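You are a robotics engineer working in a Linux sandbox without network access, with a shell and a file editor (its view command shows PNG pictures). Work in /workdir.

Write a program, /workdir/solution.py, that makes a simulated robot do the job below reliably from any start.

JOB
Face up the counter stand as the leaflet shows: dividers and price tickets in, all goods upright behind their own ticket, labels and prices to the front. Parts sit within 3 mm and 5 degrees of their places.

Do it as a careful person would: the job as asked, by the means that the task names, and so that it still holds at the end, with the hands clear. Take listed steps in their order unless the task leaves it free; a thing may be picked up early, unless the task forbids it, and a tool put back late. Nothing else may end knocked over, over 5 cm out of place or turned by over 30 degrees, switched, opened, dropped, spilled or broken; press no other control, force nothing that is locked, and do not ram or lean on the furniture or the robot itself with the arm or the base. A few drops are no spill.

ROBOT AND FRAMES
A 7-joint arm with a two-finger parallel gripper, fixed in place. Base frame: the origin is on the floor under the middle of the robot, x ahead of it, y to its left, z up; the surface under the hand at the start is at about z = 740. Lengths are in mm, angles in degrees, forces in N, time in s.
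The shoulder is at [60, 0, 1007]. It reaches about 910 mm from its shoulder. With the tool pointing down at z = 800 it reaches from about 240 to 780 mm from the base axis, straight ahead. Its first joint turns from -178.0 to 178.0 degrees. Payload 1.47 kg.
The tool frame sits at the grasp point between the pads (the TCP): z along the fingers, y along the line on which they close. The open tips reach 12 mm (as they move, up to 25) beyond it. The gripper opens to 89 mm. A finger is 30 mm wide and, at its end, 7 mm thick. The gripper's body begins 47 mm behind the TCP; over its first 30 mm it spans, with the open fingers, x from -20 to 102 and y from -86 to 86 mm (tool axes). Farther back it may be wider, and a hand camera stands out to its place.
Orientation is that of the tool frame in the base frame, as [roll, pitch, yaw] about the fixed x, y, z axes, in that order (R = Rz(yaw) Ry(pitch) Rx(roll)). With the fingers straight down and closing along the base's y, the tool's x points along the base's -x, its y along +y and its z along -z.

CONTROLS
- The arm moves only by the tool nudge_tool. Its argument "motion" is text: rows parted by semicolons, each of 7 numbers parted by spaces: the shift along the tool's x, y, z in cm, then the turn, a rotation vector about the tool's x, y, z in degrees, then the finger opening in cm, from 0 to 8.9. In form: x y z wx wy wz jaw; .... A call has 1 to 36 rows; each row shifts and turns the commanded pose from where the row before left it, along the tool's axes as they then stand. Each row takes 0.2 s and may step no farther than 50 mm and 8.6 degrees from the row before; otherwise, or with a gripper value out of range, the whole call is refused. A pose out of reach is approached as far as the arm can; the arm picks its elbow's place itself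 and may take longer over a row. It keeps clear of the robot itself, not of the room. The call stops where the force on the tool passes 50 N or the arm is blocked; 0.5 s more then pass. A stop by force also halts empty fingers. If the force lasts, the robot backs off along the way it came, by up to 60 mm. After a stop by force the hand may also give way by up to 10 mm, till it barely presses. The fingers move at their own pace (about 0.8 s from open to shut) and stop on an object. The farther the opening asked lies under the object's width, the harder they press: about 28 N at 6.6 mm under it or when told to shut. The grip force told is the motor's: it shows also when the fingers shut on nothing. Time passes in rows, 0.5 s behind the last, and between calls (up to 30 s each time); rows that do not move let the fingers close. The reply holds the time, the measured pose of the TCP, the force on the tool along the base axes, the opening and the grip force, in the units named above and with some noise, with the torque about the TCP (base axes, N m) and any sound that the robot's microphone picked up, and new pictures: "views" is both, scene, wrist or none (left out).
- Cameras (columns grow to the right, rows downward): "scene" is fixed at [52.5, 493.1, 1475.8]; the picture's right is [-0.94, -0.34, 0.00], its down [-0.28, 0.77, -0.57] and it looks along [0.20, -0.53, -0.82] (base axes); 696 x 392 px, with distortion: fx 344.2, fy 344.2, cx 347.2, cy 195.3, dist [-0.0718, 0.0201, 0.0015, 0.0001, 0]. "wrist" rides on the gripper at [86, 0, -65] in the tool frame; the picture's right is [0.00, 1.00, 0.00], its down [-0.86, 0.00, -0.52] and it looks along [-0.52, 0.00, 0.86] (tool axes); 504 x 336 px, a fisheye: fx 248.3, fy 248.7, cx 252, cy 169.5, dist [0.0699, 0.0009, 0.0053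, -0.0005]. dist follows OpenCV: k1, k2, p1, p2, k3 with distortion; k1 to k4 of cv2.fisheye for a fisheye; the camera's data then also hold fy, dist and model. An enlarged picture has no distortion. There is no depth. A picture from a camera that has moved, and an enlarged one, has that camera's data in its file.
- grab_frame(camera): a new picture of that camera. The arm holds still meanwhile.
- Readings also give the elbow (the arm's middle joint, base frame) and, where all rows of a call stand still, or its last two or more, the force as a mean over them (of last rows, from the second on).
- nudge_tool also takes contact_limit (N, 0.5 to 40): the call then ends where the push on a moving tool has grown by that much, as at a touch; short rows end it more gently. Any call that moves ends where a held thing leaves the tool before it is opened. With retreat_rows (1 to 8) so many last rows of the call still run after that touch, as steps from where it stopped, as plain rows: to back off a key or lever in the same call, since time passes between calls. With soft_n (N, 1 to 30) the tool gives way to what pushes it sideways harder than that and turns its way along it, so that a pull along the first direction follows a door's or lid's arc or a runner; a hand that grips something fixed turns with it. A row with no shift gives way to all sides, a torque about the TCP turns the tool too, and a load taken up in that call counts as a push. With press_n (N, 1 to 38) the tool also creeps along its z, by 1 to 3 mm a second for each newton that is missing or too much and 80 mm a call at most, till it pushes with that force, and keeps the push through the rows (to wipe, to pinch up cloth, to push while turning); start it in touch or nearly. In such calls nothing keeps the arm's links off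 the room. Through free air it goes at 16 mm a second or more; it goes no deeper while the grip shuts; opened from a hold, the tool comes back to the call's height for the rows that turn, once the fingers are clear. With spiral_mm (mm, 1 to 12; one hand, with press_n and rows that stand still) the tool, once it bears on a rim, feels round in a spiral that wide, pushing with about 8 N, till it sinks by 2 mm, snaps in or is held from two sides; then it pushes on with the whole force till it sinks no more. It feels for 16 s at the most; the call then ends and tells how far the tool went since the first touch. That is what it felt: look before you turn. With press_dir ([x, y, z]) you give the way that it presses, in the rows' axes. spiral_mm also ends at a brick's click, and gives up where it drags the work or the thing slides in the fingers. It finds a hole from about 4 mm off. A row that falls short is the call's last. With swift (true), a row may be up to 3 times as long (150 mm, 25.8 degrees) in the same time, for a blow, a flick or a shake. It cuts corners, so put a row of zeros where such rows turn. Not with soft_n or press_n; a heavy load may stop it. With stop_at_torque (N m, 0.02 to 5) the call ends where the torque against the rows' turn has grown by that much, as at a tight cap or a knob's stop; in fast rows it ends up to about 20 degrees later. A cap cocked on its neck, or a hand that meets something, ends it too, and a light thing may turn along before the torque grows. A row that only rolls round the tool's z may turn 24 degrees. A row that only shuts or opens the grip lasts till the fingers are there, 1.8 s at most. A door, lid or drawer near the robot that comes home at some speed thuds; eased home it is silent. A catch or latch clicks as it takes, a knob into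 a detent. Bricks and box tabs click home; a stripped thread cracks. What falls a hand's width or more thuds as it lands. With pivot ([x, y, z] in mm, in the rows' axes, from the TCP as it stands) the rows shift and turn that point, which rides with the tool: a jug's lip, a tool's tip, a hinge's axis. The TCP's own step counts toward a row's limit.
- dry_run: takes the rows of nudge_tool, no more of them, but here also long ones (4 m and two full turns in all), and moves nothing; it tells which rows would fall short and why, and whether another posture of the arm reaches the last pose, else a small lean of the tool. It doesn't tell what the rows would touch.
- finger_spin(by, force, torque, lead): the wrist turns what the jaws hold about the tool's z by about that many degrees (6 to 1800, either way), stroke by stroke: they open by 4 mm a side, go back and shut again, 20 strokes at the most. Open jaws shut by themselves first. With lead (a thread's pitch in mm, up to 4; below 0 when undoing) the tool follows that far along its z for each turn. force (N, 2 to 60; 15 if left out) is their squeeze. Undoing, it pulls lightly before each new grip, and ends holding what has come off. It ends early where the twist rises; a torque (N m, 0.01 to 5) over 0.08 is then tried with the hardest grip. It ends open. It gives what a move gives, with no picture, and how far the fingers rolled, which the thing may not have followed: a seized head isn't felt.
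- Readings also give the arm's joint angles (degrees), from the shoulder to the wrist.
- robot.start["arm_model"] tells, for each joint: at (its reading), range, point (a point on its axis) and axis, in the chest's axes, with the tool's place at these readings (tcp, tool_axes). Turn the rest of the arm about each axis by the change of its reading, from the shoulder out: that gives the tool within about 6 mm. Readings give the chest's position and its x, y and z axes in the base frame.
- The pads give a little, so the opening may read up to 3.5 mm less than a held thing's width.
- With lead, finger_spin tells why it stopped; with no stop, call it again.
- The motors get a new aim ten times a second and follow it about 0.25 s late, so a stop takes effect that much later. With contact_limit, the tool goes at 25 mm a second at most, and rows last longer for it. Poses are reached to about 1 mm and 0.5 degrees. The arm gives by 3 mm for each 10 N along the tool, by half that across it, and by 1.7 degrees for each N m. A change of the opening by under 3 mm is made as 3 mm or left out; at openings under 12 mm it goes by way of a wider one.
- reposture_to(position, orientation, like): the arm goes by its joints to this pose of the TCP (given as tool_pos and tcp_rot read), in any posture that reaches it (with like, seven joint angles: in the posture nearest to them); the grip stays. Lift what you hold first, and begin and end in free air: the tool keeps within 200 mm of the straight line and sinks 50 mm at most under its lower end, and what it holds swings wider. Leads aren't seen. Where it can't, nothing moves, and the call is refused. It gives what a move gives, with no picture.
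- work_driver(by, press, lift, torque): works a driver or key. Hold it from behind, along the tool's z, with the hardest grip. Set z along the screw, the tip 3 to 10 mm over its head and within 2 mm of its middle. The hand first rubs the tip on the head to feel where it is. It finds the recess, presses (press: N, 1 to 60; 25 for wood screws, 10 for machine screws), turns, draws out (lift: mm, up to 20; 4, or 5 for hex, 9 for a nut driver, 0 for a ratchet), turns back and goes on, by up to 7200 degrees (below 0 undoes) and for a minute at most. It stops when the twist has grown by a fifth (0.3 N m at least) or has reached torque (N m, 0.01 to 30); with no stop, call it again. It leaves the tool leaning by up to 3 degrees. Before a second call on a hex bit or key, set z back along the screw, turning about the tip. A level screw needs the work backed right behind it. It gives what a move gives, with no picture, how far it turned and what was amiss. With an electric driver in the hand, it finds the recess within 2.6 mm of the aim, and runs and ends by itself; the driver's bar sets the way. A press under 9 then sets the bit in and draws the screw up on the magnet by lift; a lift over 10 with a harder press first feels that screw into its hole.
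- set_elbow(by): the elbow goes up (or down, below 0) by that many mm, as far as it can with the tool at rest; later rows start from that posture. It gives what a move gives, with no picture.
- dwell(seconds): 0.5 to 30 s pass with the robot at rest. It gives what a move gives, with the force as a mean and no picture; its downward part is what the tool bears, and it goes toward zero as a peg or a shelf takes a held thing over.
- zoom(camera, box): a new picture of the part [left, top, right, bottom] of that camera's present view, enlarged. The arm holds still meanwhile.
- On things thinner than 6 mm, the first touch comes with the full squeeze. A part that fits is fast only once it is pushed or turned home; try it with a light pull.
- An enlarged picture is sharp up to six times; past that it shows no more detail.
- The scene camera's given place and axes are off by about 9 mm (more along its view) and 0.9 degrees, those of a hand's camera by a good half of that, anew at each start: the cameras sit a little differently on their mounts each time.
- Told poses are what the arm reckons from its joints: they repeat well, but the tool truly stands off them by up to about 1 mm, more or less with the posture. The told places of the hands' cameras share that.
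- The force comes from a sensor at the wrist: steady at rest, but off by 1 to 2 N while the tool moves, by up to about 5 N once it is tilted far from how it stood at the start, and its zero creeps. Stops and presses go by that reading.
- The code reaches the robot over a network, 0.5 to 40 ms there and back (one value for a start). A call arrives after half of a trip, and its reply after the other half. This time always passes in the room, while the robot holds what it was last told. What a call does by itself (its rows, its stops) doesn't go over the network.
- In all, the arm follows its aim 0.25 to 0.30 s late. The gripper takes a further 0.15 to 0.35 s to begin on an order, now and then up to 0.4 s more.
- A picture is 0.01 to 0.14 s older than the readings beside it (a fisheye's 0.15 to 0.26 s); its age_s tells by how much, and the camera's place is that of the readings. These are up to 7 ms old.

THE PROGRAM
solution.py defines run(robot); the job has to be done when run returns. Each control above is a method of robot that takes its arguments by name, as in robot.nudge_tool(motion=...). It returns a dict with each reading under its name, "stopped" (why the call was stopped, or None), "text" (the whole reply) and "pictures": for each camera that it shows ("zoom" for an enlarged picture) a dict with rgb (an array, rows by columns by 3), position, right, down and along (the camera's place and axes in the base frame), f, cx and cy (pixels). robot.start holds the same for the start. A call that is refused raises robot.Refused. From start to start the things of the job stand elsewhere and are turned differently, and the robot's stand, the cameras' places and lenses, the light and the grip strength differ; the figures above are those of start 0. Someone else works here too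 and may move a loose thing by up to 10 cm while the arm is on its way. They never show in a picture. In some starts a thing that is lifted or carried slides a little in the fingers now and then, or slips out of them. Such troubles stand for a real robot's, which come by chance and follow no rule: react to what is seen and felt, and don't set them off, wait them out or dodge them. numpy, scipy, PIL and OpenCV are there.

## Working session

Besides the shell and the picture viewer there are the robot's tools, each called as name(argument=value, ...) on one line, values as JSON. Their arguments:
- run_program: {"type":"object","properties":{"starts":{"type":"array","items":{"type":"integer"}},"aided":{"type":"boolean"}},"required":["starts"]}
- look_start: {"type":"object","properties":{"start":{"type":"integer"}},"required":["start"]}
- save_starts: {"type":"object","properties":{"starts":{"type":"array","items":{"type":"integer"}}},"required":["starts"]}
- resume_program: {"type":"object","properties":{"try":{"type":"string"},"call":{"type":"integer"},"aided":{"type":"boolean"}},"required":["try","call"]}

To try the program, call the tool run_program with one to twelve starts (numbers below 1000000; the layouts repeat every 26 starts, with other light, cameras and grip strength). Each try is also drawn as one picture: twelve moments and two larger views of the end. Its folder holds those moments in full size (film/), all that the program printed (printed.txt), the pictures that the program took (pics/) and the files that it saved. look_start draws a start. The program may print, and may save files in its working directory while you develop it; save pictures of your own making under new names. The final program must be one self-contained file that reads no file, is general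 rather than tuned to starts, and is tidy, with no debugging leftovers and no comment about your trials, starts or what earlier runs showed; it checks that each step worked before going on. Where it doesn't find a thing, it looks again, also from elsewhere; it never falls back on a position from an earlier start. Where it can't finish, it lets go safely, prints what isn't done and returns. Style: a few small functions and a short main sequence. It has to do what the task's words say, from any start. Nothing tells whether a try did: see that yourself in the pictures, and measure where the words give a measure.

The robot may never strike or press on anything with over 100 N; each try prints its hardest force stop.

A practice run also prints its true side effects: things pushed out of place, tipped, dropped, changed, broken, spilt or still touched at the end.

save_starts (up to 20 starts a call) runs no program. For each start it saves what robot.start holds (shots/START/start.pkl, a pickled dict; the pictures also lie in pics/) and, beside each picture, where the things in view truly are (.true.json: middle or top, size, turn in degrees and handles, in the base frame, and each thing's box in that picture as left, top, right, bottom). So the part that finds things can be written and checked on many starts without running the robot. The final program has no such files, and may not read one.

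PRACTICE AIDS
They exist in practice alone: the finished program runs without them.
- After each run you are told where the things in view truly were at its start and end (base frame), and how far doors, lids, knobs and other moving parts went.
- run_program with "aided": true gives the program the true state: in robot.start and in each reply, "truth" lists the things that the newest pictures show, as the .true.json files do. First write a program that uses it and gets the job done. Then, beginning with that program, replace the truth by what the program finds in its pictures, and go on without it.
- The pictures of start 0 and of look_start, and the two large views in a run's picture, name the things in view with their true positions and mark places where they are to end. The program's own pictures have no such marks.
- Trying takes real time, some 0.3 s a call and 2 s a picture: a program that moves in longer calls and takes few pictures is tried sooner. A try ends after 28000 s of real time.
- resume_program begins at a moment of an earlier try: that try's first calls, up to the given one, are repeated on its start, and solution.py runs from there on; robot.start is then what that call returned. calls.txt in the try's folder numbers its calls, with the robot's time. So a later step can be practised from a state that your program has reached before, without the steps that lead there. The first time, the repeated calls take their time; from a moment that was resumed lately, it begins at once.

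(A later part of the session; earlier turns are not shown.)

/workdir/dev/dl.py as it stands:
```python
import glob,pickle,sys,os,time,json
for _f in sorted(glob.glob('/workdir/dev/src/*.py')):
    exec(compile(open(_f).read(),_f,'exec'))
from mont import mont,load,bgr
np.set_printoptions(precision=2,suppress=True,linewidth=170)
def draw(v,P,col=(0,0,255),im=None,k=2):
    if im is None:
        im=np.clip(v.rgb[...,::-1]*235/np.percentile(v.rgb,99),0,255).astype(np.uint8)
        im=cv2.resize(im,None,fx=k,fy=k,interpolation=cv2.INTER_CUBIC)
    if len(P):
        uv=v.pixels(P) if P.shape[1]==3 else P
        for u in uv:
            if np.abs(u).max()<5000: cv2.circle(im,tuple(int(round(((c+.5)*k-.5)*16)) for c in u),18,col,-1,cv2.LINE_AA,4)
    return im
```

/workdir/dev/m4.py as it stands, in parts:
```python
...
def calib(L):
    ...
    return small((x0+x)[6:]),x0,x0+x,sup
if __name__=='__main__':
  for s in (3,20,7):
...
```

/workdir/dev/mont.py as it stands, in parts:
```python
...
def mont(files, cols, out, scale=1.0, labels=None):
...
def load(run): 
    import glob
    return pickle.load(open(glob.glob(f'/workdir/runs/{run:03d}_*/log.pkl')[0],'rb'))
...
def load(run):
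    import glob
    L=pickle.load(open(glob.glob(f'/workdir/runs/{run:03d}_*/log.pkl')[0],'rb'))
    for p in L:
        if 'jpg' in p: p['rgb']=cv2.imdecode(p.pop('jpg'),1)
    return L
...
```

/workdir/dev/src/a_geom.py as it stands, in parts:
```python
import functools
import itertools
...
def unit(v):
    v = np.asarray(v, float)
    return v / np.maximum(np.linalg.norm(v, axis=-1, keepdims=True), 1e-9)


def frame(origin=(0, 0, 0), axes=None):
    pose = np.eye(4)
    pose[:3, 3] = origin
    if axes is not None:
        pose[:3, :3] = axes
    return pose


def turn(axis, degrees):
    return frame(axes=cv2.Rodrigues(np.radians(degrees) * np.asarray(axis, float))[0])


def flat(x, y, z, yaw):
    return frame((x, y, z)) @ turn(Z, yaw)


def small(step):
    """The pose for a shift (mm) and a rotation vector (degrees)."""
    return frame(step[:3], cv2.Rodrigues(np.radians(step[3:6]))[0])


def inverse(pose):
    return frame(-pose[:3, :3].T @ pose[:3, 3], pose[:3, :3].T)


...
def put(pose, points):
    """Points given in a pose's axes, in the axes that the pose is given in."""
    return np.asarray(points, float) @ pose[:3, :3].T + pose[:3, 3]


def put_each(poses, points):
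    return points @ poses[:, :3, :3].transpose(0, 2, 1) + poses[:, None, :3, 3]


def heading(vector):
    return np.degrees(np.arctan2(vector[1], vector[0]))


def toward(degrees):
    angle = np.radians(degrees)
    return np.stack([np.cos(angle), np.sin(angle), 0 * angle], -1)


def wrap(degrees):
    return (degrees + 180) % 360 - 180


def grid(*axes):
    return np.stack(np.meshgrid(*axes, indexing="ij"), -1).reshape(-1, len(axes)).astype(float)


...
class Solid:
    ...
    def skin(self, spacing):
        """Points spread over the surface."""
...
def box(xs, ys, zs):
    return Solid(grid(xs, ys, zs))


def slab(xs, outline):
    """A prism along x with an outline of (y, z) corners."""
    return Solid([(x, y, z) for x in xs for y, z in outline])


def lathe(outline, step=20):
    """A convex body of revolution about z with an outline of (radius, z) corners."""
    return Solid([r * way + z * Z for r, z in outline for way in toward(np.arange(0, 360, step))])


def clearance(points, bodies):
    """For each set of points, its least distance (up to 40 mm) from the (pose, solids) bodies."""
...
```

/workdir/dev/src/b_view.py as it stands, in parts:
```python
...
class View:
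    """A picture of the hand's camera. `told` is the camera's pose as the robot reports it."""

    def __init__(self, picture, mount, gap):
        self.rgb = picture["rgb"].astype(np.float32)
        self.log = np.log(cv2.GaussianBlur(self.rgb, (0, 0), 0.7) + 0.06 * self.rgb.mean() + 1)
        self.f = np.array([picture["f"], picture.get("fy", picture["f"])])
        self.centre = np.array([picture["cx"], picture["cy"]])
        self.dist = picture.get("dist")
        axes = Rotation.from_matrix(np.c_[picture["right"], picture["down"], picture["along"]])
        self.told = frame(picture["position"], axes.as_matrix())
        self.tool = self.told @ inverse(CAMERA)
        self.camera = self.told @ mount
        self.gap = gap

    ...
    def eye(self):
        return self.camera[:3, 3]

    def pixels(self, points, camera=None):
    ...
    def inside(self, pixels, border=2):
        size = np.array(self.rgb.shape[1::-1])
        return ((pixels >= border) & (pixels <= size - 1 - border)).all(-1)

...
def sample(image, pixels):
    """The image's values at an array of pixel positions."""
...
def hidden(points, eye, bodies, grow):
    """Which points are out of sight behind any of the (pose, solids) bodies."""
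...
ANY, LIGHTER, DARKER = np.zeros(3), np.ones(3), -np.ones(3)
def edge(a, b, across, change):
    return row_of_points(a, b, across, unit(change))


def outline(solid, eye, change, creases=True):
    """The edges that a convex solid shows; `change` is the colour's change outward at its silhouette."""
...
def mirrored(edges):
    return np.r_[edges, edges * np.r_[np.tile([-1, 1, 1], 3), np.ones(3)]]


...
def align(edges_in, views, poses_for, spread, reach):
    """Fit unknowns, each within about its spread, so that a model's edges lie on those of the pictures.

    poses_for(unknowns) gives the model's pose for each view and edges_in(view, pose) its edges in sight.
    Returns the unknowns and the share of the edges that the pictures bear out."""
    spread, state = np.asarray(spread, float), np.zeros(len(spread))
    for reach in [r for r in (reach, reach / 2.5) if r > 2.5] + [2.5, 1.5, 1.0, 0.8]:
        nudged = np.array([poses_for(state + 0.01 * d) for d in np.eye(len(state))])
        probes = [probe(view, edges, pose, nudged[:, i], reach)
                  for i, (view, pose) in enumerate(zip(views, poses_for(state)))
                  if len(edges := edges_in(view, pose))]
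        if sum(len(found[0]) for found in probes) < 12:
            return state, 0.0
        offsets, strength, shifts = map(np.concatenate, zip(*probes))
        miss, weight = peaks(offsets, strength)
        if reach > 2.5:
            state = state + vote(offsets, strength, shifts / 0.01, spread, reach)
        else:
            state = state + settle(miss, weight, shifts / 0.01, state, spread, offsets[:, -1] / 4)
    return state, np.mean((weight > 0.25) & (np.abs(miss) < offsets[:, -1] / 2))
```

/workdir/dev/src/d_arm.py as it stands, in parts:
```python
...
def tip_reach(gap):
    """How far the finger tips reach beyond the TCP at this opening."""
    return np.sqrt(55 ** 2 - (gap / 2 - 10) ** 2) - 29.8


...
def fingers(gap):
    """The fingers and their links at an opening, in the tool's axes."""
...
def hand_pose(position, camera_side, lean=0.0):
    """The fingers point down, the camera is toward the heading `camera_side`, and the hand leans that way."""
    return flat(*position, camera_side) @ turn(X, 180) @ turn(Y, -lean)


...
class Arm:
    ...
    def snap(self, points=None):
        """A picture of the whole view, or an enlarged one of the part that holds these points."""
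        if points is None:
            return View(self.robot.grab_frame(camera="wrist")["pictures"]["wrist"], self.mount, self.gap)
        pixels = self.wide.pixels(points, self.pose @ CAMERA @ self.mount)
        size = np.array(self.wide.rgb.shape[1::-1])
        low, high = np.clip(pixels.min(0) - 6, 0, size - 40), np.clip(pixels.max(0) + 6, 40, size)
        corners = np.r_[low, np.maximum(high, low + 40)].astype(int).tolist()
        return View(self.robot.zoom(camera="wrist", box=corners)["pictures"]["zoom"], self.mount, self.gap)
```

View /workdir/dev/a.png

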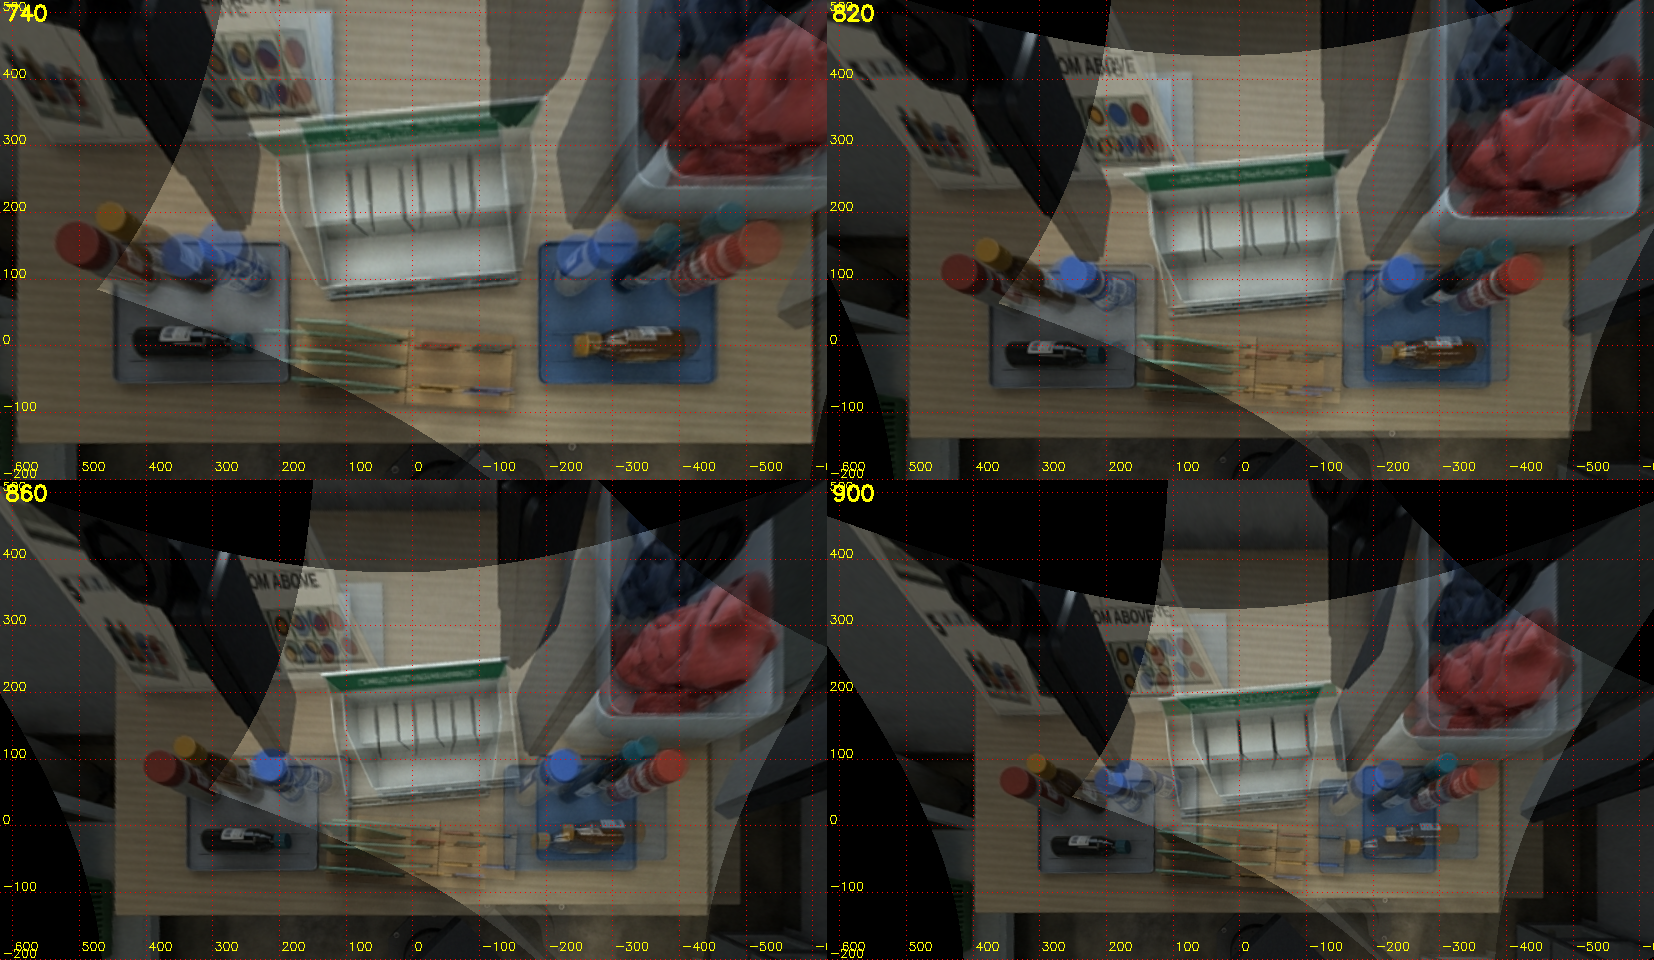

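```bash
cd /workdir/dev; python - <<'EOF'
s=open('src/b_view.py').read()
s=s.replace('''    def __init__(self, picture, mount, gap):
        self.rgb = picture["rgb"].astype(np.float32)
        self.log = np.log(cv2.GaussianBlur(self.rgb, (0, 0), 0.7) + 0.06 * self.rgb.mean() + 1)
''','''    def __init__(self, picture, mount, gap):
        rgb = picture["rgb"].astype(np.float32)
        self.log = np.log(cv2.GaussianBlur(rgb, (0, 0), 0.7) + 0.06 * rgb.mean() + 1)
        self.size = np.array(rgb.shape[1::-1])
''').replace('''        size = np.array(self.rgb.shape[1::-1])
        return ((pixels >= border) & (pixels <= size - 1 - border)).all(-1)''','''        return ((pixels >= border) & (pixels <= self.size - 1 - border)).all(-1)''')
s=s.replace('''    return state, np.mean((weight > 0.25) & (np.abs(miss) < offsets[:, -1] / 2))''','''    found = (weight > 0.25) & (np.abs(miss) < offsets[:, -1] * 0.6)
    bearing = shifts[:, :2] ** 2 + 1e-7
    return state, (found @ bearing / bearing.sum(0)).min()''')
s=s.replace("Returns the unknowns and the share of the edges that the pictures bear out.","Returns the unknowns, and the share of the edges that bear out the worse of the first two.")
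open('src/b_view.py','w').write(s)
s=open('src/d_arm.py').read()
s=s.replace('''        size = np.array(self.wide.rgb.shape[1::-1])
''','''        size = self.wide.size
''')
open('src/d_arm.py','w').write(s)
EOF
cat >> dl.py <<'EOF'
_vi=View.__init__
def _init(self,p,m,g): _vi(self,p,m,g); self.rgb=p['rgb'].astype(np.float32)
View.__init__=_init
EOF
mv src/d_arm.py src/c_arm.py
cat > src/d_kinds.py <<'EOF'
# ---------------------------------------------------------------- the things of the job
# Each stands on its origin with z up. Goods and the stand have their front toward -y; plates are thin along x.

TABLE = 740.0
WHITE = np.log([235.0, 235, 235])


def chroma(colour):
    """A log colour without its brightness."""
    return colour - colour.mean(-1, keepdims=True)


def grip_at(tip, camera_side, lean, width):
    """The tool's pose that has the finger tips at this point when they are shut on this width."""
    return hand_pose(tip, camera_side, lean) @ frame(-tip_reach(width) * Z)


class Stand:
    name, colour = "stand", np.log([40.0, 115, 75])
    rests, turns = [frame()], [0]
    solids = [box((-140, 140), (-80, 80), (0, 6)), box((-140, 140), (-80, -68), (0, 13)),
              box((-140, 140), (-68, -64), (0, 23)), box((-140, 140), (76, 80), (0, 124.5)),
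              *[slab((side * 136.3, side * 139.7), [(-64, 0), (-64, 30), (16, 86), (76, 86), (76, 0)])
                for side in (1, -1)],
              *[box((x - 31.2, x + 31.2), (6.3, 76), (0, 54)) for x in (-102, -34, 34, 102)]]
    coloured = box((-132, 132), (75, 76), (99, 117))
    faces = np.c_[grid(range(-130, 131, 10), [75.9], (62, 75, 88)), np.tile(-Y, (81, 1))]

    def __init__(self):
        green = WHITE - self.colour
        rows = [edge((0, 75.8, 93.3), (134, 75.8, 93.3), -Z, green),
                edge((0, 75.8, 122.8), (134, 75.8, 122.8), Z, green),
                edge((135.9, 75.8, 95), (135.9, 75.8, 121), X, green),
                edge((0, -67.8, 23.15), (134, -67.8, 23.15), Y + Z, LIGHTER),
                edge((0, -63.8, 23.15), (134, -63.8, 23.15), Z - Y, LIGHTER),
                edge((0, -80.5, 15.7), (138, -80.5, 15.7), Y + Z, ANY),
                edge((0, 80, 125), (138, 80, 125), Z - Y, LIGHTER)]
        for x, side in ((2.4, 1), (65.6, -1), (70.4, 1)):
            rows += [edge((x, 9, 54.65), (x, 72, 54.65), side * X + Z, LIGHTER),
                     edge((x, 6, 16), (x, 6, 50), side * X, LIGHTER)]
        for x in (34, 102):
            rows += [edge((x - 26, 6, 56.6), (x + 26, 6, 56.6), Y + Z, ANY),
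                     edge((x - 24, -71.7, 14), (x + 24, -71.7, 14), Y + Z, LIGHTER),
                     edge((x - 24, -76.05, 14), (x + 24, -76.05, 14), Z - Y, LIGHTER)]
        for x, side in ((140.05, -1), (136.4, 1)):
            rows += [edge((x, 20, 86.4), (x, 72, 86.4), side * X + Z, LIGHTER),
                     edge((x, -60, 33.7), (x, 12, 83.55), side * X + Z, LIGHTER)]
        self.rows = mirrored(np.concatenate(rows))

    def edges(self, eye, printed):
        return self.rows

    def pattern(self, rest):
        """Points in the thing, points just beside them outside of it, and which of the first are coloured."""
        header = grid(np.linspace(-128, 128, 9), [75.8], (100, 116))
        ends = grid((-128, 128), [75.8], (100, 108, 116))
        return (np.r_[header, ends], np.r_[header + (header - (0, 75.8, 108)) * (0, 0, 2.5), ends * (1.15, 1, 1)],
                np.ones(24, bool))


class Part:
    """What dividers, tickets and goods share."""

    def pattern(self, rest):
        """Points in the thing, points just beside them outside of it, and which of the first are coloured."""
        up = rest[2, :3]
        solids = self.outlined[:1] if up[2] > 0.9 else self.outlined
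        rims = [outline(solid, 3000 * up + self.middle + (9, 7, 5), ANY, False) for solid in solids]
        rims = [rows[(rows[:, 6:9] @ up > -0.1) & (np.abs(rows[:, 3:6] @ up) < 0.8)] for rows in rims]
        rims = [rows[::len(rows) // 16 + 1] for rows in rims]
        rows = np.concatenate(rims)
        outward = unit(rows[:, 6:9] - np.outer(rows[:, 6:9] @ up, up))
        inner = rows[:, :3] - min(5, self.width / 2) * outward - 2 * up
        return inner, rows[:, :3] + 6 * outward, np.arange(len(rows)) < len(rims[0])


class Plate(Part):
    """A divider, or a ticket with a white price field on its +x face."""
    rests = [frame(5 * Z)]

    def __init__(self, name, colour, width, corners, tips, way_in, price=None):
        self.name, self.colour, self.width, self.price = name, np.log(colour), width, price
        self.solids = self.outlined = [slab((-width / 2, width / 2), corners)]
        self.middle = self.solids[0].hull.points.mean(0)
        self.way_in = np.array(way_in, float)
        self.turns = (0, 180) if price else (0,)
        face = grid([width / 2], range(-24, 25, 2), range(15, 37, 2))
        self.faces = np.concatenate([np.c_[face, np.tile(X, (len(face), 1))] * (s, s, 1, s, s, 1) for s in (1, -1)])
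        self.grips = [(grip_at((0, y, z), side, lean, width), width, abs(lean) / 12 + k / 2)
                      for k, (y, z) in enumerate(tips) for side in (90, -90) for lean in range(-30, 31, 10)]

    def paint(self, points):
        half, low, high = self.price
        field = (points[:, 0] > 0) & (np.abs(points[:, 1]) < half) & (points[:, 2] > low) & (points[:, 2] < high)
        return np.where(field[:, None], 0.7 * WHITE + 0.3 * self.colour, self.colour)

    def edges(self, eye, printed):
        return outline(self.solids[0], eye, -chroma(self.colour))


class Good(Part):
    """A jar or a bottle: a coloured cap, a coloured label with a white field in front and a white label behind."""
    turns = range(0, 360, 3)
    way_in = np.array([(0, 0, 15), (0, 0, 0)], float)

    def __init__(self, name, colour, filling, height, body, cap, labels):
        self.name, self.colour, self.filling, self.labels = name, np.log(colour), np.log(filling), labels
        self.radius, (cap_radius, cap_low, cap_high) = body[0][0], cap
        self.width, self.middle = 2 * self.radius, height / 2 * Z
        self.solids = [lathe([(cap_radius, cap_low), (cap_radius, height)]), lathe(body)]
        self.outlined = [lathe([(cap_radius, cap_low), (cap_radius, cap_high)], 5), lathe(body, 5)]
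        self.rests = [frame(3 * Z), frame((self.radius + 3) * Z) @ turn(Y, 90)]
        angle, z = grid(range(0, 360, 3), np.arange(labels[0][0] - 8, labels[0][1] + 5, 3)).T
        self.faces = np.c_[(self.radius + 0.3) * toward(angle) + np.outer(z, Z), toward(angle)]
        self.grips = [(grip_at((height - 14) * Z, side, lean, 2 * cap_radius), 2 * cap_radius, abs(lean) / 10)
                      for side in range(0, 360, 15) for lean in (-32, -22, -11, 0, 11, 22, 32)]
        self.grips += [(grip_at(0.42 * height * Z - 5 * toward(side), side, lean, self.width), self.width, 5)
                       for side in range(0, 360, 10) for lean in (40, 50)]

    def paint(self, points):
        angle, z = wrap(heading(points.T) + 90), points[:, 2]
        colours = np.tile(self.filling, (len(points), 1))
        back_low, back_high = self.labels[2][:2]
        barcode = (back_low + 3, 0.6 * back_low + 0.4 * back_high, 28)
        for (low, high, half), middle, colour in zip(
                self.labels + [barcode], (0, 0, 180, 180),
                (self.colour, 0.75 * WHITE + 0.25 * self.colour, WHITE - 0.15, WHITE - 0.6)):
            colours[(np.abs(wrap(angle - middle)) < half) & (z > low) & (z < high)] = colour
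        return colours

    def edges(self, eye, printed):
        body = outline(self.outlined[1], eye, ANY, False)
        rows = [outline(self.outlined[0], eye, -chroma(self.colour), False), body[np.abs(body[:, 5]) > 0.5]]
        changes = (-chroma(self.colour), self.colour - WHITE, DARKER)
        for (low, high, half), middle, change in zip(self.labels, (-90, -90, 90), changes) if printed else ():
            angles = middle + np.arange(8 - half, half - 7, 5)
            border = [np.c_[(self.radius + 0.2) * toward(angles) + z * Z, toward(angles + 90),
                            np.tile(np.r_[side * Z, unit(change)], (len(angles), 1))]
                      for z, side in ((low, -1), (high, 1))]
            for side in (1, -1):
                foot = (self.radius + 0.2) * toward(middle + side * half)
                border.append(edge(foot + (low + 3) * Z, foot + (high - 3) * Z,
                                   toward(middle + side * (half + 90)), change))
            border = np.concatenate(border)
            rows.append(border[(unit(border[:, :2]) * unit(eye[:2] - border[:, :2])).sum(1) > 0.25])
        return np.concatenate(rows)


def bottle(name, colour, filling):
    return Good(name + " bottle", colour, filling, 150, [(23, 0), (23, 98), (12, 122)], (14.8, 128.2, 148.2),
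                [(32.5, 89.8, 73), (51.4, 75.3, 58.3), (38.2, 79.2, 40.5)])


def jar(name, colour):
    return Good(name + " jar", colour, (190, 190, 190), 102, [(25, 0), (25, 80)], (25.6, 85.7, 100.3),
                [(19.4, 75, 72), (37.5, 61.2, 58.4), (25.2, 65.1, 40.3)])


def ticket(name, colour):
    return Plate(name + " ticket", colour, 3, grid((-26, 26), (0, 38)), [(0, 23), (0, 27)],
                 [(0, 0, 16), (0, 0, 0)], price=(15.7, 10.7, 25.7))


TEAL, ORANGE, BLUE, RED = (45, 115, 130), (215, 145, 50), (70, 110, 210), (195, 70, 60)
STAND = Stand()
DIVIDER = Plate("divider", (105, 155, 115), 4, [(-69, 0), (69, 0), (69, 85), (10, 85), (-69, 30)], [(27, 63)],
                [(0, -3, 56), (0, -2, 21), (0, 0.3, 0)])
TICKETS = [ticket("soy sauce", TEAL), ticket("vinegar", ORANGE), ticket("sugar", BLUE), ticket("salt", RED)]
GOODS = [bottle("soy sauce", TEAL, (45, 45, 45)), bottle("vinegar", ORANGE, (95, 70, 45)),
         jar("sugar", BLUE), jar("salt", RED)]

# The leaflet's steps in their order: what goes where on the stand. In a row the low jars go in before the bottles.
Place = collections.namedtuple("Place", "name kind pose")
LANES = (-102, -34, 34, 102)
PLACES = ([Place(f"divider {k + 1}", DIVIDER, flat(x, 6, 6, 0)) for k, x in enumerate((-68, 0, 68))]
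          + [Place(kind.name, kind, flat(x, -73.9, 6, -90)) for kind, x in zip(TICKETS, LANES)]
          + [Place(f"{row} {GOODS[k].name}", GOODS[k], flat(LANES[k], y, z, 0))
             for row, y, z in (("back", 41, 56.5), ("front", -29, 6)) for k in (2, 3, 1, 0)])
EOF
sed -i 's/^import functools/import collections\nimport functools/' src/a_geom.py
cat > src/e_find.py <<'EOF'
# ---------------------------------------------------------------- finding and measuring

class Thing:
    """A thing of the job and what is known of it."""

    def __init__(self, kind, pose):
        self.kind, self.pose = kind, pose
        self.faced = False
        self.held = False
        self.place = None

    @property
    def upright(self):
        return self.pose[2, 2] > 0.8

    @property
    def middle(self):
        return put(self.pose, self.kind.middle)

    @property
    def body(self):
        return self.pose, self.kind.solids


def in_sight(view, points, thing, pose, others):
    """Which of these points of a thing the picture shows."""
    points = put(pose, points)
    return (view.inside(view.pixels(points), 5) & ~hidden(points, view.eye, [(pose, thing.kind.solids)], -0.3)
            & ~hidden(points, view.eye, others, 0.5)
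            & ~hidden(points, view.eye, [(view.tool, fingers(view.gap))], 0 if thing.held else 4))


def edges_in_sight(thing, others, printed, view, pose):
    edges = thing.kind.edges(put(inverse(pose), view.eye), printed)
    if isinstance(thing.kind, Plate) and thing.upright and not thing.held:
        edges = edges[edges[:, 2] > 16]
    return edges[in_sight(view, edges[:, :3], thing, pose, others)]


def faces_in_sight(thing, view, others):
    faces = thing.kind.faces
    ray = unit(put(inverse(thing.pose), view.eye) - faces[:, :3])
    facing = (ray * faces[:, 3:]).sum(1) > np.maximum(0.45 * np.linalg.norm(ray[:, :2], axis=1), 0.15)
    return faces[facing & in_sight(view, faces[:, :3], thing, thing.pose, others), :3]


def read_print(thing, view, others):
    """Turn the thing about its axis so that its labels or its price lie as in the picture, if that is clear."""
    points, turns = faces_in_sight(thing, view, others), np.array(thing.kind.turns)
    if len(turns) < 2 or len(points) < 120:
        return
    seen = sample(view.log, view.pixels(put(thing.pose, points)))
    seen -= seen.mean(0)
    misfits = []
    for angle in turns:
        painted = thing.kind.paint(put(turn(Z, -angle), points))
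        painted = painted - painted.mean(0)
        contrast = np.clip((seen * painted).sum() / ((painted ** 2).sum() + 1e-6), 0.35, 1.3)
        rest = seen - contrast * painted
        misfits.append((rest ** 2).mean() + 3 * (chroma(rest) ** 2).mean())
    misfits = np.array(misfits)
    best = turns[misfits.argmin()]
    rival = misfits[np.abs(wrap(turns - best)) > 40].min()
    if rival > (1.5 if thing.faced and abs(wrap(best)) > 40 else 1.1) * misfits.min():
        thing.pose, thing.faced = thing.pose @ turn(Z, best), True


def fit(thing, views, others, axes, spread, printed):
    """Move the thing, within a spread along and about these axes, to where its edges are. Returns their support."""
    start = inverse(axes) @ thing.pose
    step, support = align(functools.partial(edges_in_sight, thing, others, printed), views,
                          lambda step: [axes @ small(step) @ start] * len(views), spread, 1.3 * max(spread[:3]))
    thing.pose = axes @ small(step) @ start
    return support


def measure_resting(thing, views, others, reach, read=True):
    """Measure a thing that rests within `reach` mm of where it is thought to be. Returns the support."""
    axes = flat(*thing.middle, heading(thing.pose[:3, 0 if thing.upright else 2]))
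    support = fit(thing, views, others, axes, (reach, reach, 2.5, 0.01, 0.01, reach), False)
    if read:
        read_print(thing, views[-1], others)
    if read and thing.faced and isinstance(thing.kind, Good):
        axes[:3, 3] = thing.middle
        support = fit(thing, views, others, axes, (1.5, 1.5, 2.5, 0.01 if thing.upright else 6, 0.01, 6), True)
    return support


def colour_map(view, kind, white, covered):
    """For each pixel its colour, and how much it stands out as the kind's colour; NaN where the hand covers it."""
    wanted, shown = chroma(kind.colour), chroma(view.log - white)
    along = shown @ unit(wanted)
    aside = np.linalg.norm(shown - along[..., None] * unit(wanted), axis=2)
    around = cv2.medianBlur(np.clip(view.log * 45, 0, 255).astype(np.uint8), 71) / 45
    like = (np.clip(2.5 * along / np.linalg.norm(wanted) - 0.5, 0, 1) / (1 + (aside / (0.3 * np.abs(along) + 0.03)) ** 4)
            * np.clip(np.linalg.norm(view.log - around, axis=2) / 0.25, 0, 1))
    image = np.dstack([view.log, like]).astype(np.float32)
    mask = np.pad(np.zeros(view.size[::-1] - 2, np.uint8), 1, constant_values=1)
    for solid in covered:
        cv2.fillConvexPoly(mask, cv2.convexHull(view.pixels(put(view.tool, solid)).astype(np.int32)), 1)
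    image[cv2.dilate(mask, np.ones((7, 7))) > 0] = np.nan
    return image


def agreement(scores):
    """The mean of the scores of the pictures that show a spot, with a doubt where few do."""
    return np.nansum(scores, 0) / (np.isfinite(scores).sum(0) + 0.3)


def guesses(kind, views, white, covered):
    """Poses at which the pictures show the kind's colour in the kind's shape, the likeliest first."""
    maps = [(view, colour_map(view, kind, white, covered)) for view in views]
    area = grid(np.arange(-250, 900, 4), np.arange(-700, 950, 4), [TABLE])
    scores, poses = [], []
    for rest in kind.rests:
        inner, outer, coloured = kind.pattern(rest)
        inner, outer = put(rest, inner), put(rest, outer)
        key = inner[coloured].mean(0)
        likeness = agreement([sample(image, view.pixels(area + key[2] * Z))[:, 3] for view, image in maps])
        order = np.argsort(-likeness)[:2500]
        spots = area[order[likeness[order] > 0.2]]
        for yaw in [0] if isinstance(kind, Good) and rest[2, 2] > 0.9 else range(0, 360, 6):
            turned = turn(Z, yaw) @ frame(-key * (1, 1, 0))
            seen = []
            for view, image in maps:
                inside, outside = (sample(image, view.pixels(spots[:, None] + put(turned, p))) for p in (inner, outer))
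                contrast = np.minimum(np.linalg.norm((inside - outside)[..., :3], axis=2) / 0.4, 1)
                seen.append(inside[:, coloured, 3].mean(1) * contrast.mean(1) ** 2)
            scores.append(agreement(seen))
            poses.append(np.tile(turned @ rest, (len(spots), 1, 1)))
            poses[-1][:, :3, 3] += spots
    scores, poses = np.concatenate(scores), np.concatenate(poses)
    marks = put_each(poses, np.array([kind.middle, kind.middle * 1.8]) if isinstance(kind, Good) else grid([0], (-25, 25), [0]))
    while len(scores) and scores.max() > 0.03:
        best = scores.argmax()
        yield poses[best]
        scores[np.linalg.norm(marks - marks[best], axis=2).max(1) < 16] = 0


def find(kind, count, views, white, others, covered):
    """Up to `count` things of a kind that the pictures show, besides the (pose, solids) others."""
    found = []
    for pose in itertools.islice(guesses(kind, views, white, covered), 8 + 6 * count):
        thing = Thing(kind, pose)
        found.append((measure_resting(thing, views, others, 8, read=False), thing))
    things = []
    for support, thing in sorted(found, key=lambda pair: -pair[0]):
        inner = put(thing.pose, [solid.hull.points.mean(0) for solid in kind.solids])
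        room = clearance(inner[None], others + [other.body for other in things])[0]
        if support > FOUND and room > 5 and len(things) < count:
            things.append(thing)
    return things


FOUND = 0.5
EOF
sed -i 's/    name, colour = "stand", np.log(\[40.0, 115, 75\])/    name, colour, middle = "stand", np.log([40.0, 115, 75]), 55 * Z/' src/d_kinds.py
sed -i '/    coloured = box((-132, 132)/d' src/d_kinds.py
cat > t_find.py <<'EOF'
from dl import *
import m4
KINDS=[(STAND,1),(DIVIDER,3)]+[(k,1) for k in TICKETS]+[(k,2) for k in GOODS]
def truths(L):
    T=[]
    for p in L:
        for t in p['truth'] or []:
            if not any(t['name']==u['name'] and np.linalg.norm(np.subtract(t['centre'],u['centre']))<10 for u in T): T.append(t)
    return T
def match(kind,T):
    w=kind.name.split(); return [t for t in T if all(x in t['name'] for x in w)]
def centre(th):
    P=np.concatenate([s.hull.points for s in th.kind.solids]); return put(th.pose,(P.min(0)+P.max(0))/2)
def report(V,T,white,verbose=True):
    cov=[s.skin(10) for s in fingers(89)]
    for kind,n in KINDS:
        t0=time.time(); G=list(itertools.islice(guesses(kind,V,white,cov),8+6*n)); t1=time.time(); s=''
        for g in G:
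            th=Thing(kind,g); sup=measure_resting(th,V,[],8,read=False); tt=match(kind,T)
            d=[np.linalg.norm(centre(th)-t['centre']) for t in tt]; j=int(np.argmin(d))
            s+=f' {sup:.2f}'+('' if th.upright else 'L')+(f'[{j}:{d[j]:.0f}]' if d[j]<15 else '')
        print(f'{kind.name[:12]:12s} {t1-t0:.1f}+{time.time()-t1:.1f}s',s)
if __name__=='__main__':
  for s in (3,20,7):
    L=load(12,s); M=m4.calib(L)[0]; S=[p for p in L if p['tag']=='survey']
    report([View(p,M,89) for p in S],truths(S),np.zeros(3))
EOF
python t_find.py
```

```text
stand        0.5+2.5s  0.19 0.98[0:2] 0.98[0:2] 0.24 0.15 0.32 0.13[0:13] 0.30 0.52 0.19 0.34 0.41 0.25 0.34
divider      0.9+1.7s  0.39[0:4] 0.54[1:4] 0.58[2:4] 0.37 0.27 0.31 0.35 0.22 0.30[0:7] 0.37 0.41 0.33 0.39 0.50 0.35 0.35 0.29 0.34 0.27 0.39 0.56 0.42 0.35[1:6] 0.33 0.36 0.25[0:10]
soy sauce ti 0.9+0.6s  0.64 0.51 0.54 0.29 0.52 0.32 0.27 0.53 0.58 0.57 0.24 0.49 0.55 0.27
vinegar tick 0.9+0.5s  0.55 0.80 0.73 0.58 0.46 0.64 0.62 0.64 0.58 0.54 0.26 0.50 0.71 0.58
sugar ticket 1.4+0.4s  0.53 0.52 0.52 0.44 0.80 0.64 0.53 0.57 0.49 0.62 0.49 0.52 0.35 0.52
salt ticket  1.3+0.5s  0.64 0.45 0.38 0.40 0.60 0.49 0.58 0.55 0.57 0.37 0.55 0.58 0.51 0.46
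soy sauce bo 2.0+1.1s  0.68[1:3] 0.84L[0:6] 0.69L 0.65L 0.46 0.52L 0.64[1:3] 0.67L 0.50L 0.57L 0.60L 0.44L 0.60L 0.31L 0.63L 0.44L 0.52L 0.49L 0.36L 0.57L
vinegar bott 1.8+1.3s  0.79L[1:4] 0.60[0:3] 0.55L 0.35 0.64L 0.62L 0.68L 0.65L 0.65L 0.66L 0.58L 0.68L 0.59L 0.53L 0.61L 0.67L 0.62L 0.65L[1:5] 0.60L 0.70L
sugar jar    2.9+0.9s  0.79[1:5] 0.92[0:12] 0.51 0.54 0.47 0.70L 0.77L 0.61 0.38L 0.53L 0.45 0.57L 0.43L 0.15L 0.13L 0.38L 0.51L 0.74L 0.43L 0.56L
salt jar     2.8+1.2s  0.89[1:4] 0.89 0.52L 0.37L 0.49 0.47L 0.42 0.28L 0.61L 0.46L 0.25L 0.41L 0.30L 0.44L 0.35L 0.37L 0.29L 0.38L 0.40 0.56L
stand        0.3+2.5s  0.13 0.90[0:2] 0.26 0.10 0.22 0.07 0.26 0.13 0.38 0.20 0.24 0.24 0.24 0.90[0:2]
divider      1.9+0.9s  1.00 0.50 0.60 0.30[0:12] 0.78 0.63 0.70 0.33 0.81 0.69 0.69 0.60 0.57 0.31 0.66 0.59 0.79 0.00 0.11 0.64 0.35 0.75 0.64 0.19 0.69 0.54
soy sauce ti 0.3+0.3s  0.65 0.55 0.49 0.80 0.56 0.59 0.57 0.30 0.55 0.60 0.60 0.60 0.56 0.64
vinegar tick 0.9+0.4s  0.54[0:6] 0.54[0:6] 0.54 0.48 0.52 0.57 0.14[0:13] 0.46 0.69 0.43 0.48 0.50 0.30 0.30
sugar ticket 1.3+0.3s  0.66 0.75 0.74 0.42 0.78 0.63 0.83 0.27 0.46 0.53 0.71 0.82 0.43 0.50
salt ticket  1.3+0.3s  0.53 0.59 0.67 0.53 0.45 0.17 0.59 0.67 0.64 0.39 0.58 0.47 0.47 0.49
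soy sauce bo 0.5+1.1s  0.54 0.70L[0:5] 0.56L 0.60L 0.48L 0.52L 0.60L 0.60L 0.48L 0.60[1:6] 0.36L 0.62L 0.58L 0.55L 0.64L[0:15] 0.50L 0.52L 0.50L 0.61L 0.17L
vinegar bott 2.5+1.3s  0.73[0:6] 0.22 0.53L 0.56L 0.53L 0.56L 0.33[0:15] 0.58L 0.26L 0.47L 0.66L 0.67L 0.32L 0.31L 0.34L 0.37L 0.39L 0.41L 0.66L 0.32
sugar jar    3.0+0.9s  0.72[0:3] 0.81[1:11] 0.61L 0.45 0.46L 0.72L 0.56 0.54L 0.54L 0.56 0.59L 0.60L 0.49L 0.45L 0.63L 0.34L 0.50L 0.15L 0.57 0.16L
salt jar     2.7+0.8s  0.79[0:4] 0.61[1:12] 0.52L 0.51L 0.60L 0.37L 0.35 0.70L 0.31 0.54L 0.18L 0.42 0.54L 0.39L 0.60L 0.21 0.57L 0.07L 0.51L 0.38L
stand        0.3+2.8s  0.09 0.28 0.20 0.11 0.24 0.08 0.30 0.17 0.25 0.23 0.15 0.19 0.16 0.25
divider      0.7+1.5s  0.26 0.33 0.31 0.37 0.21 0.37 0.38 0.22 0.37 0.35 0.30 0.32 0.46 0.23 0.29 0.27 0.27 0.31 0.35 0.25 0.41 0.43 0.36 0.25 0.25 0.30
soy sauce ti 0.4+0.5s  0.61 0.49 0.30 0.28 0.35 0.43 0.43 0.46 0.39 0.55 0.40 0.47 0.60 0.44
vinegar tick 1.2+0.5s  0.52 0.32 0.31 0.50 0.53 0.43 0.62 0.63 0.31 0.58 0.66 0.30 0.44 0.50
sugar ticket 1.2+0.5s  0.42 0.55 0.59 0.46 0.42 0.48 0.43 0.39 0.76 0.37 0.45 0.28 0.46 0.44
salt ticket  1.2+0.5s  0.59 0.44 0.50 0.60 0.44 0.53 0.50 0.56 0.50 0.70 0.65 0.48 0.46 0.52
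soy sauce bo 1.0+1.4s  0.56[1:1] 0.52L 0.39L 0.38L 0.50L 0.47L 0.45L 0.56[1:1] 0.20L 0.42L 0.40L 0.35L 0.51L 0.48L 0.46L 0.56L 0.65L[0:2] 0.46L 0.50L 0.20L
vinegar bott 3.3+1.7s  0.91L[1:3] 0.53 0.70L[1:10] 0.56L 0.29L 0.60L 0.60L 0.54L 0.52L 0.57L 0.58L 0.53L 0.65L 0.60L 0.91L[1:3] 0.59L[1:6] 0.27L 0.48L 0.33L 0.39L
sugar jar    2.9+0.9s  0.80[1:3] 0.88[0:2] 0.53 0.48 0.45 0.48 0.60 0.35 0.06L 0.46L 0.47 0.43 0.35 0.21L 0.51 0.41L 0.24L 0.38L 0.32 0.14L
salt jar     2.8+1.2s  0.92[1:3] 0.71[0:8] 0.68L 0.45 0.56L 0.47 0.59L 0.64L 0.47 0.48 0.51L 0.50L 0.54L 0.33L 0.68L 0.52L 0.67L 0.45L 0.48L 0.42L
```

```bash
cd /workdir/dev; cat > t_map.py <<'EOF'
from t_find import *
out=[]
for s,i in ((3,0),(20,2),(7,1)):
    L=load(12,s); M=m4.calib(L)[0]; S=[p for p in L if p['tag']=='survey']; V=[View(p,M,89) for p in S]; cov=[x.skin(10) for x in fingers(89)]
    v=V[i]; im=draw(v,[],k=1)
    for kind,col in zip([STAND,DIVIDER]+TICKETS,[(255,255,255),(0,255,0),(255,255,0),(0,255,255),(255,0,0),(0,0,255)]):
        for g in itertools.islice(guesses(kind,V,np.zeros(3),cov),2): draw(v,put(g,kind.pattern(kind.rests[0])[0]),col,im,k=1)
    out.append(im)
    for ks in ([STAND,DIVIDER,TICKETS[0]],TICKETS[1:]):
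        out.append((np.nan_to_num(np.dstack([colour_map(v,k,np.zeros(3),cov)[...,3] for k in ks]),nan=.2)*255).astype(np.uint8))
mont(out,3,'a.png',scale=1.3)
EOF
python t_map.py
```

```text
(no output)
```

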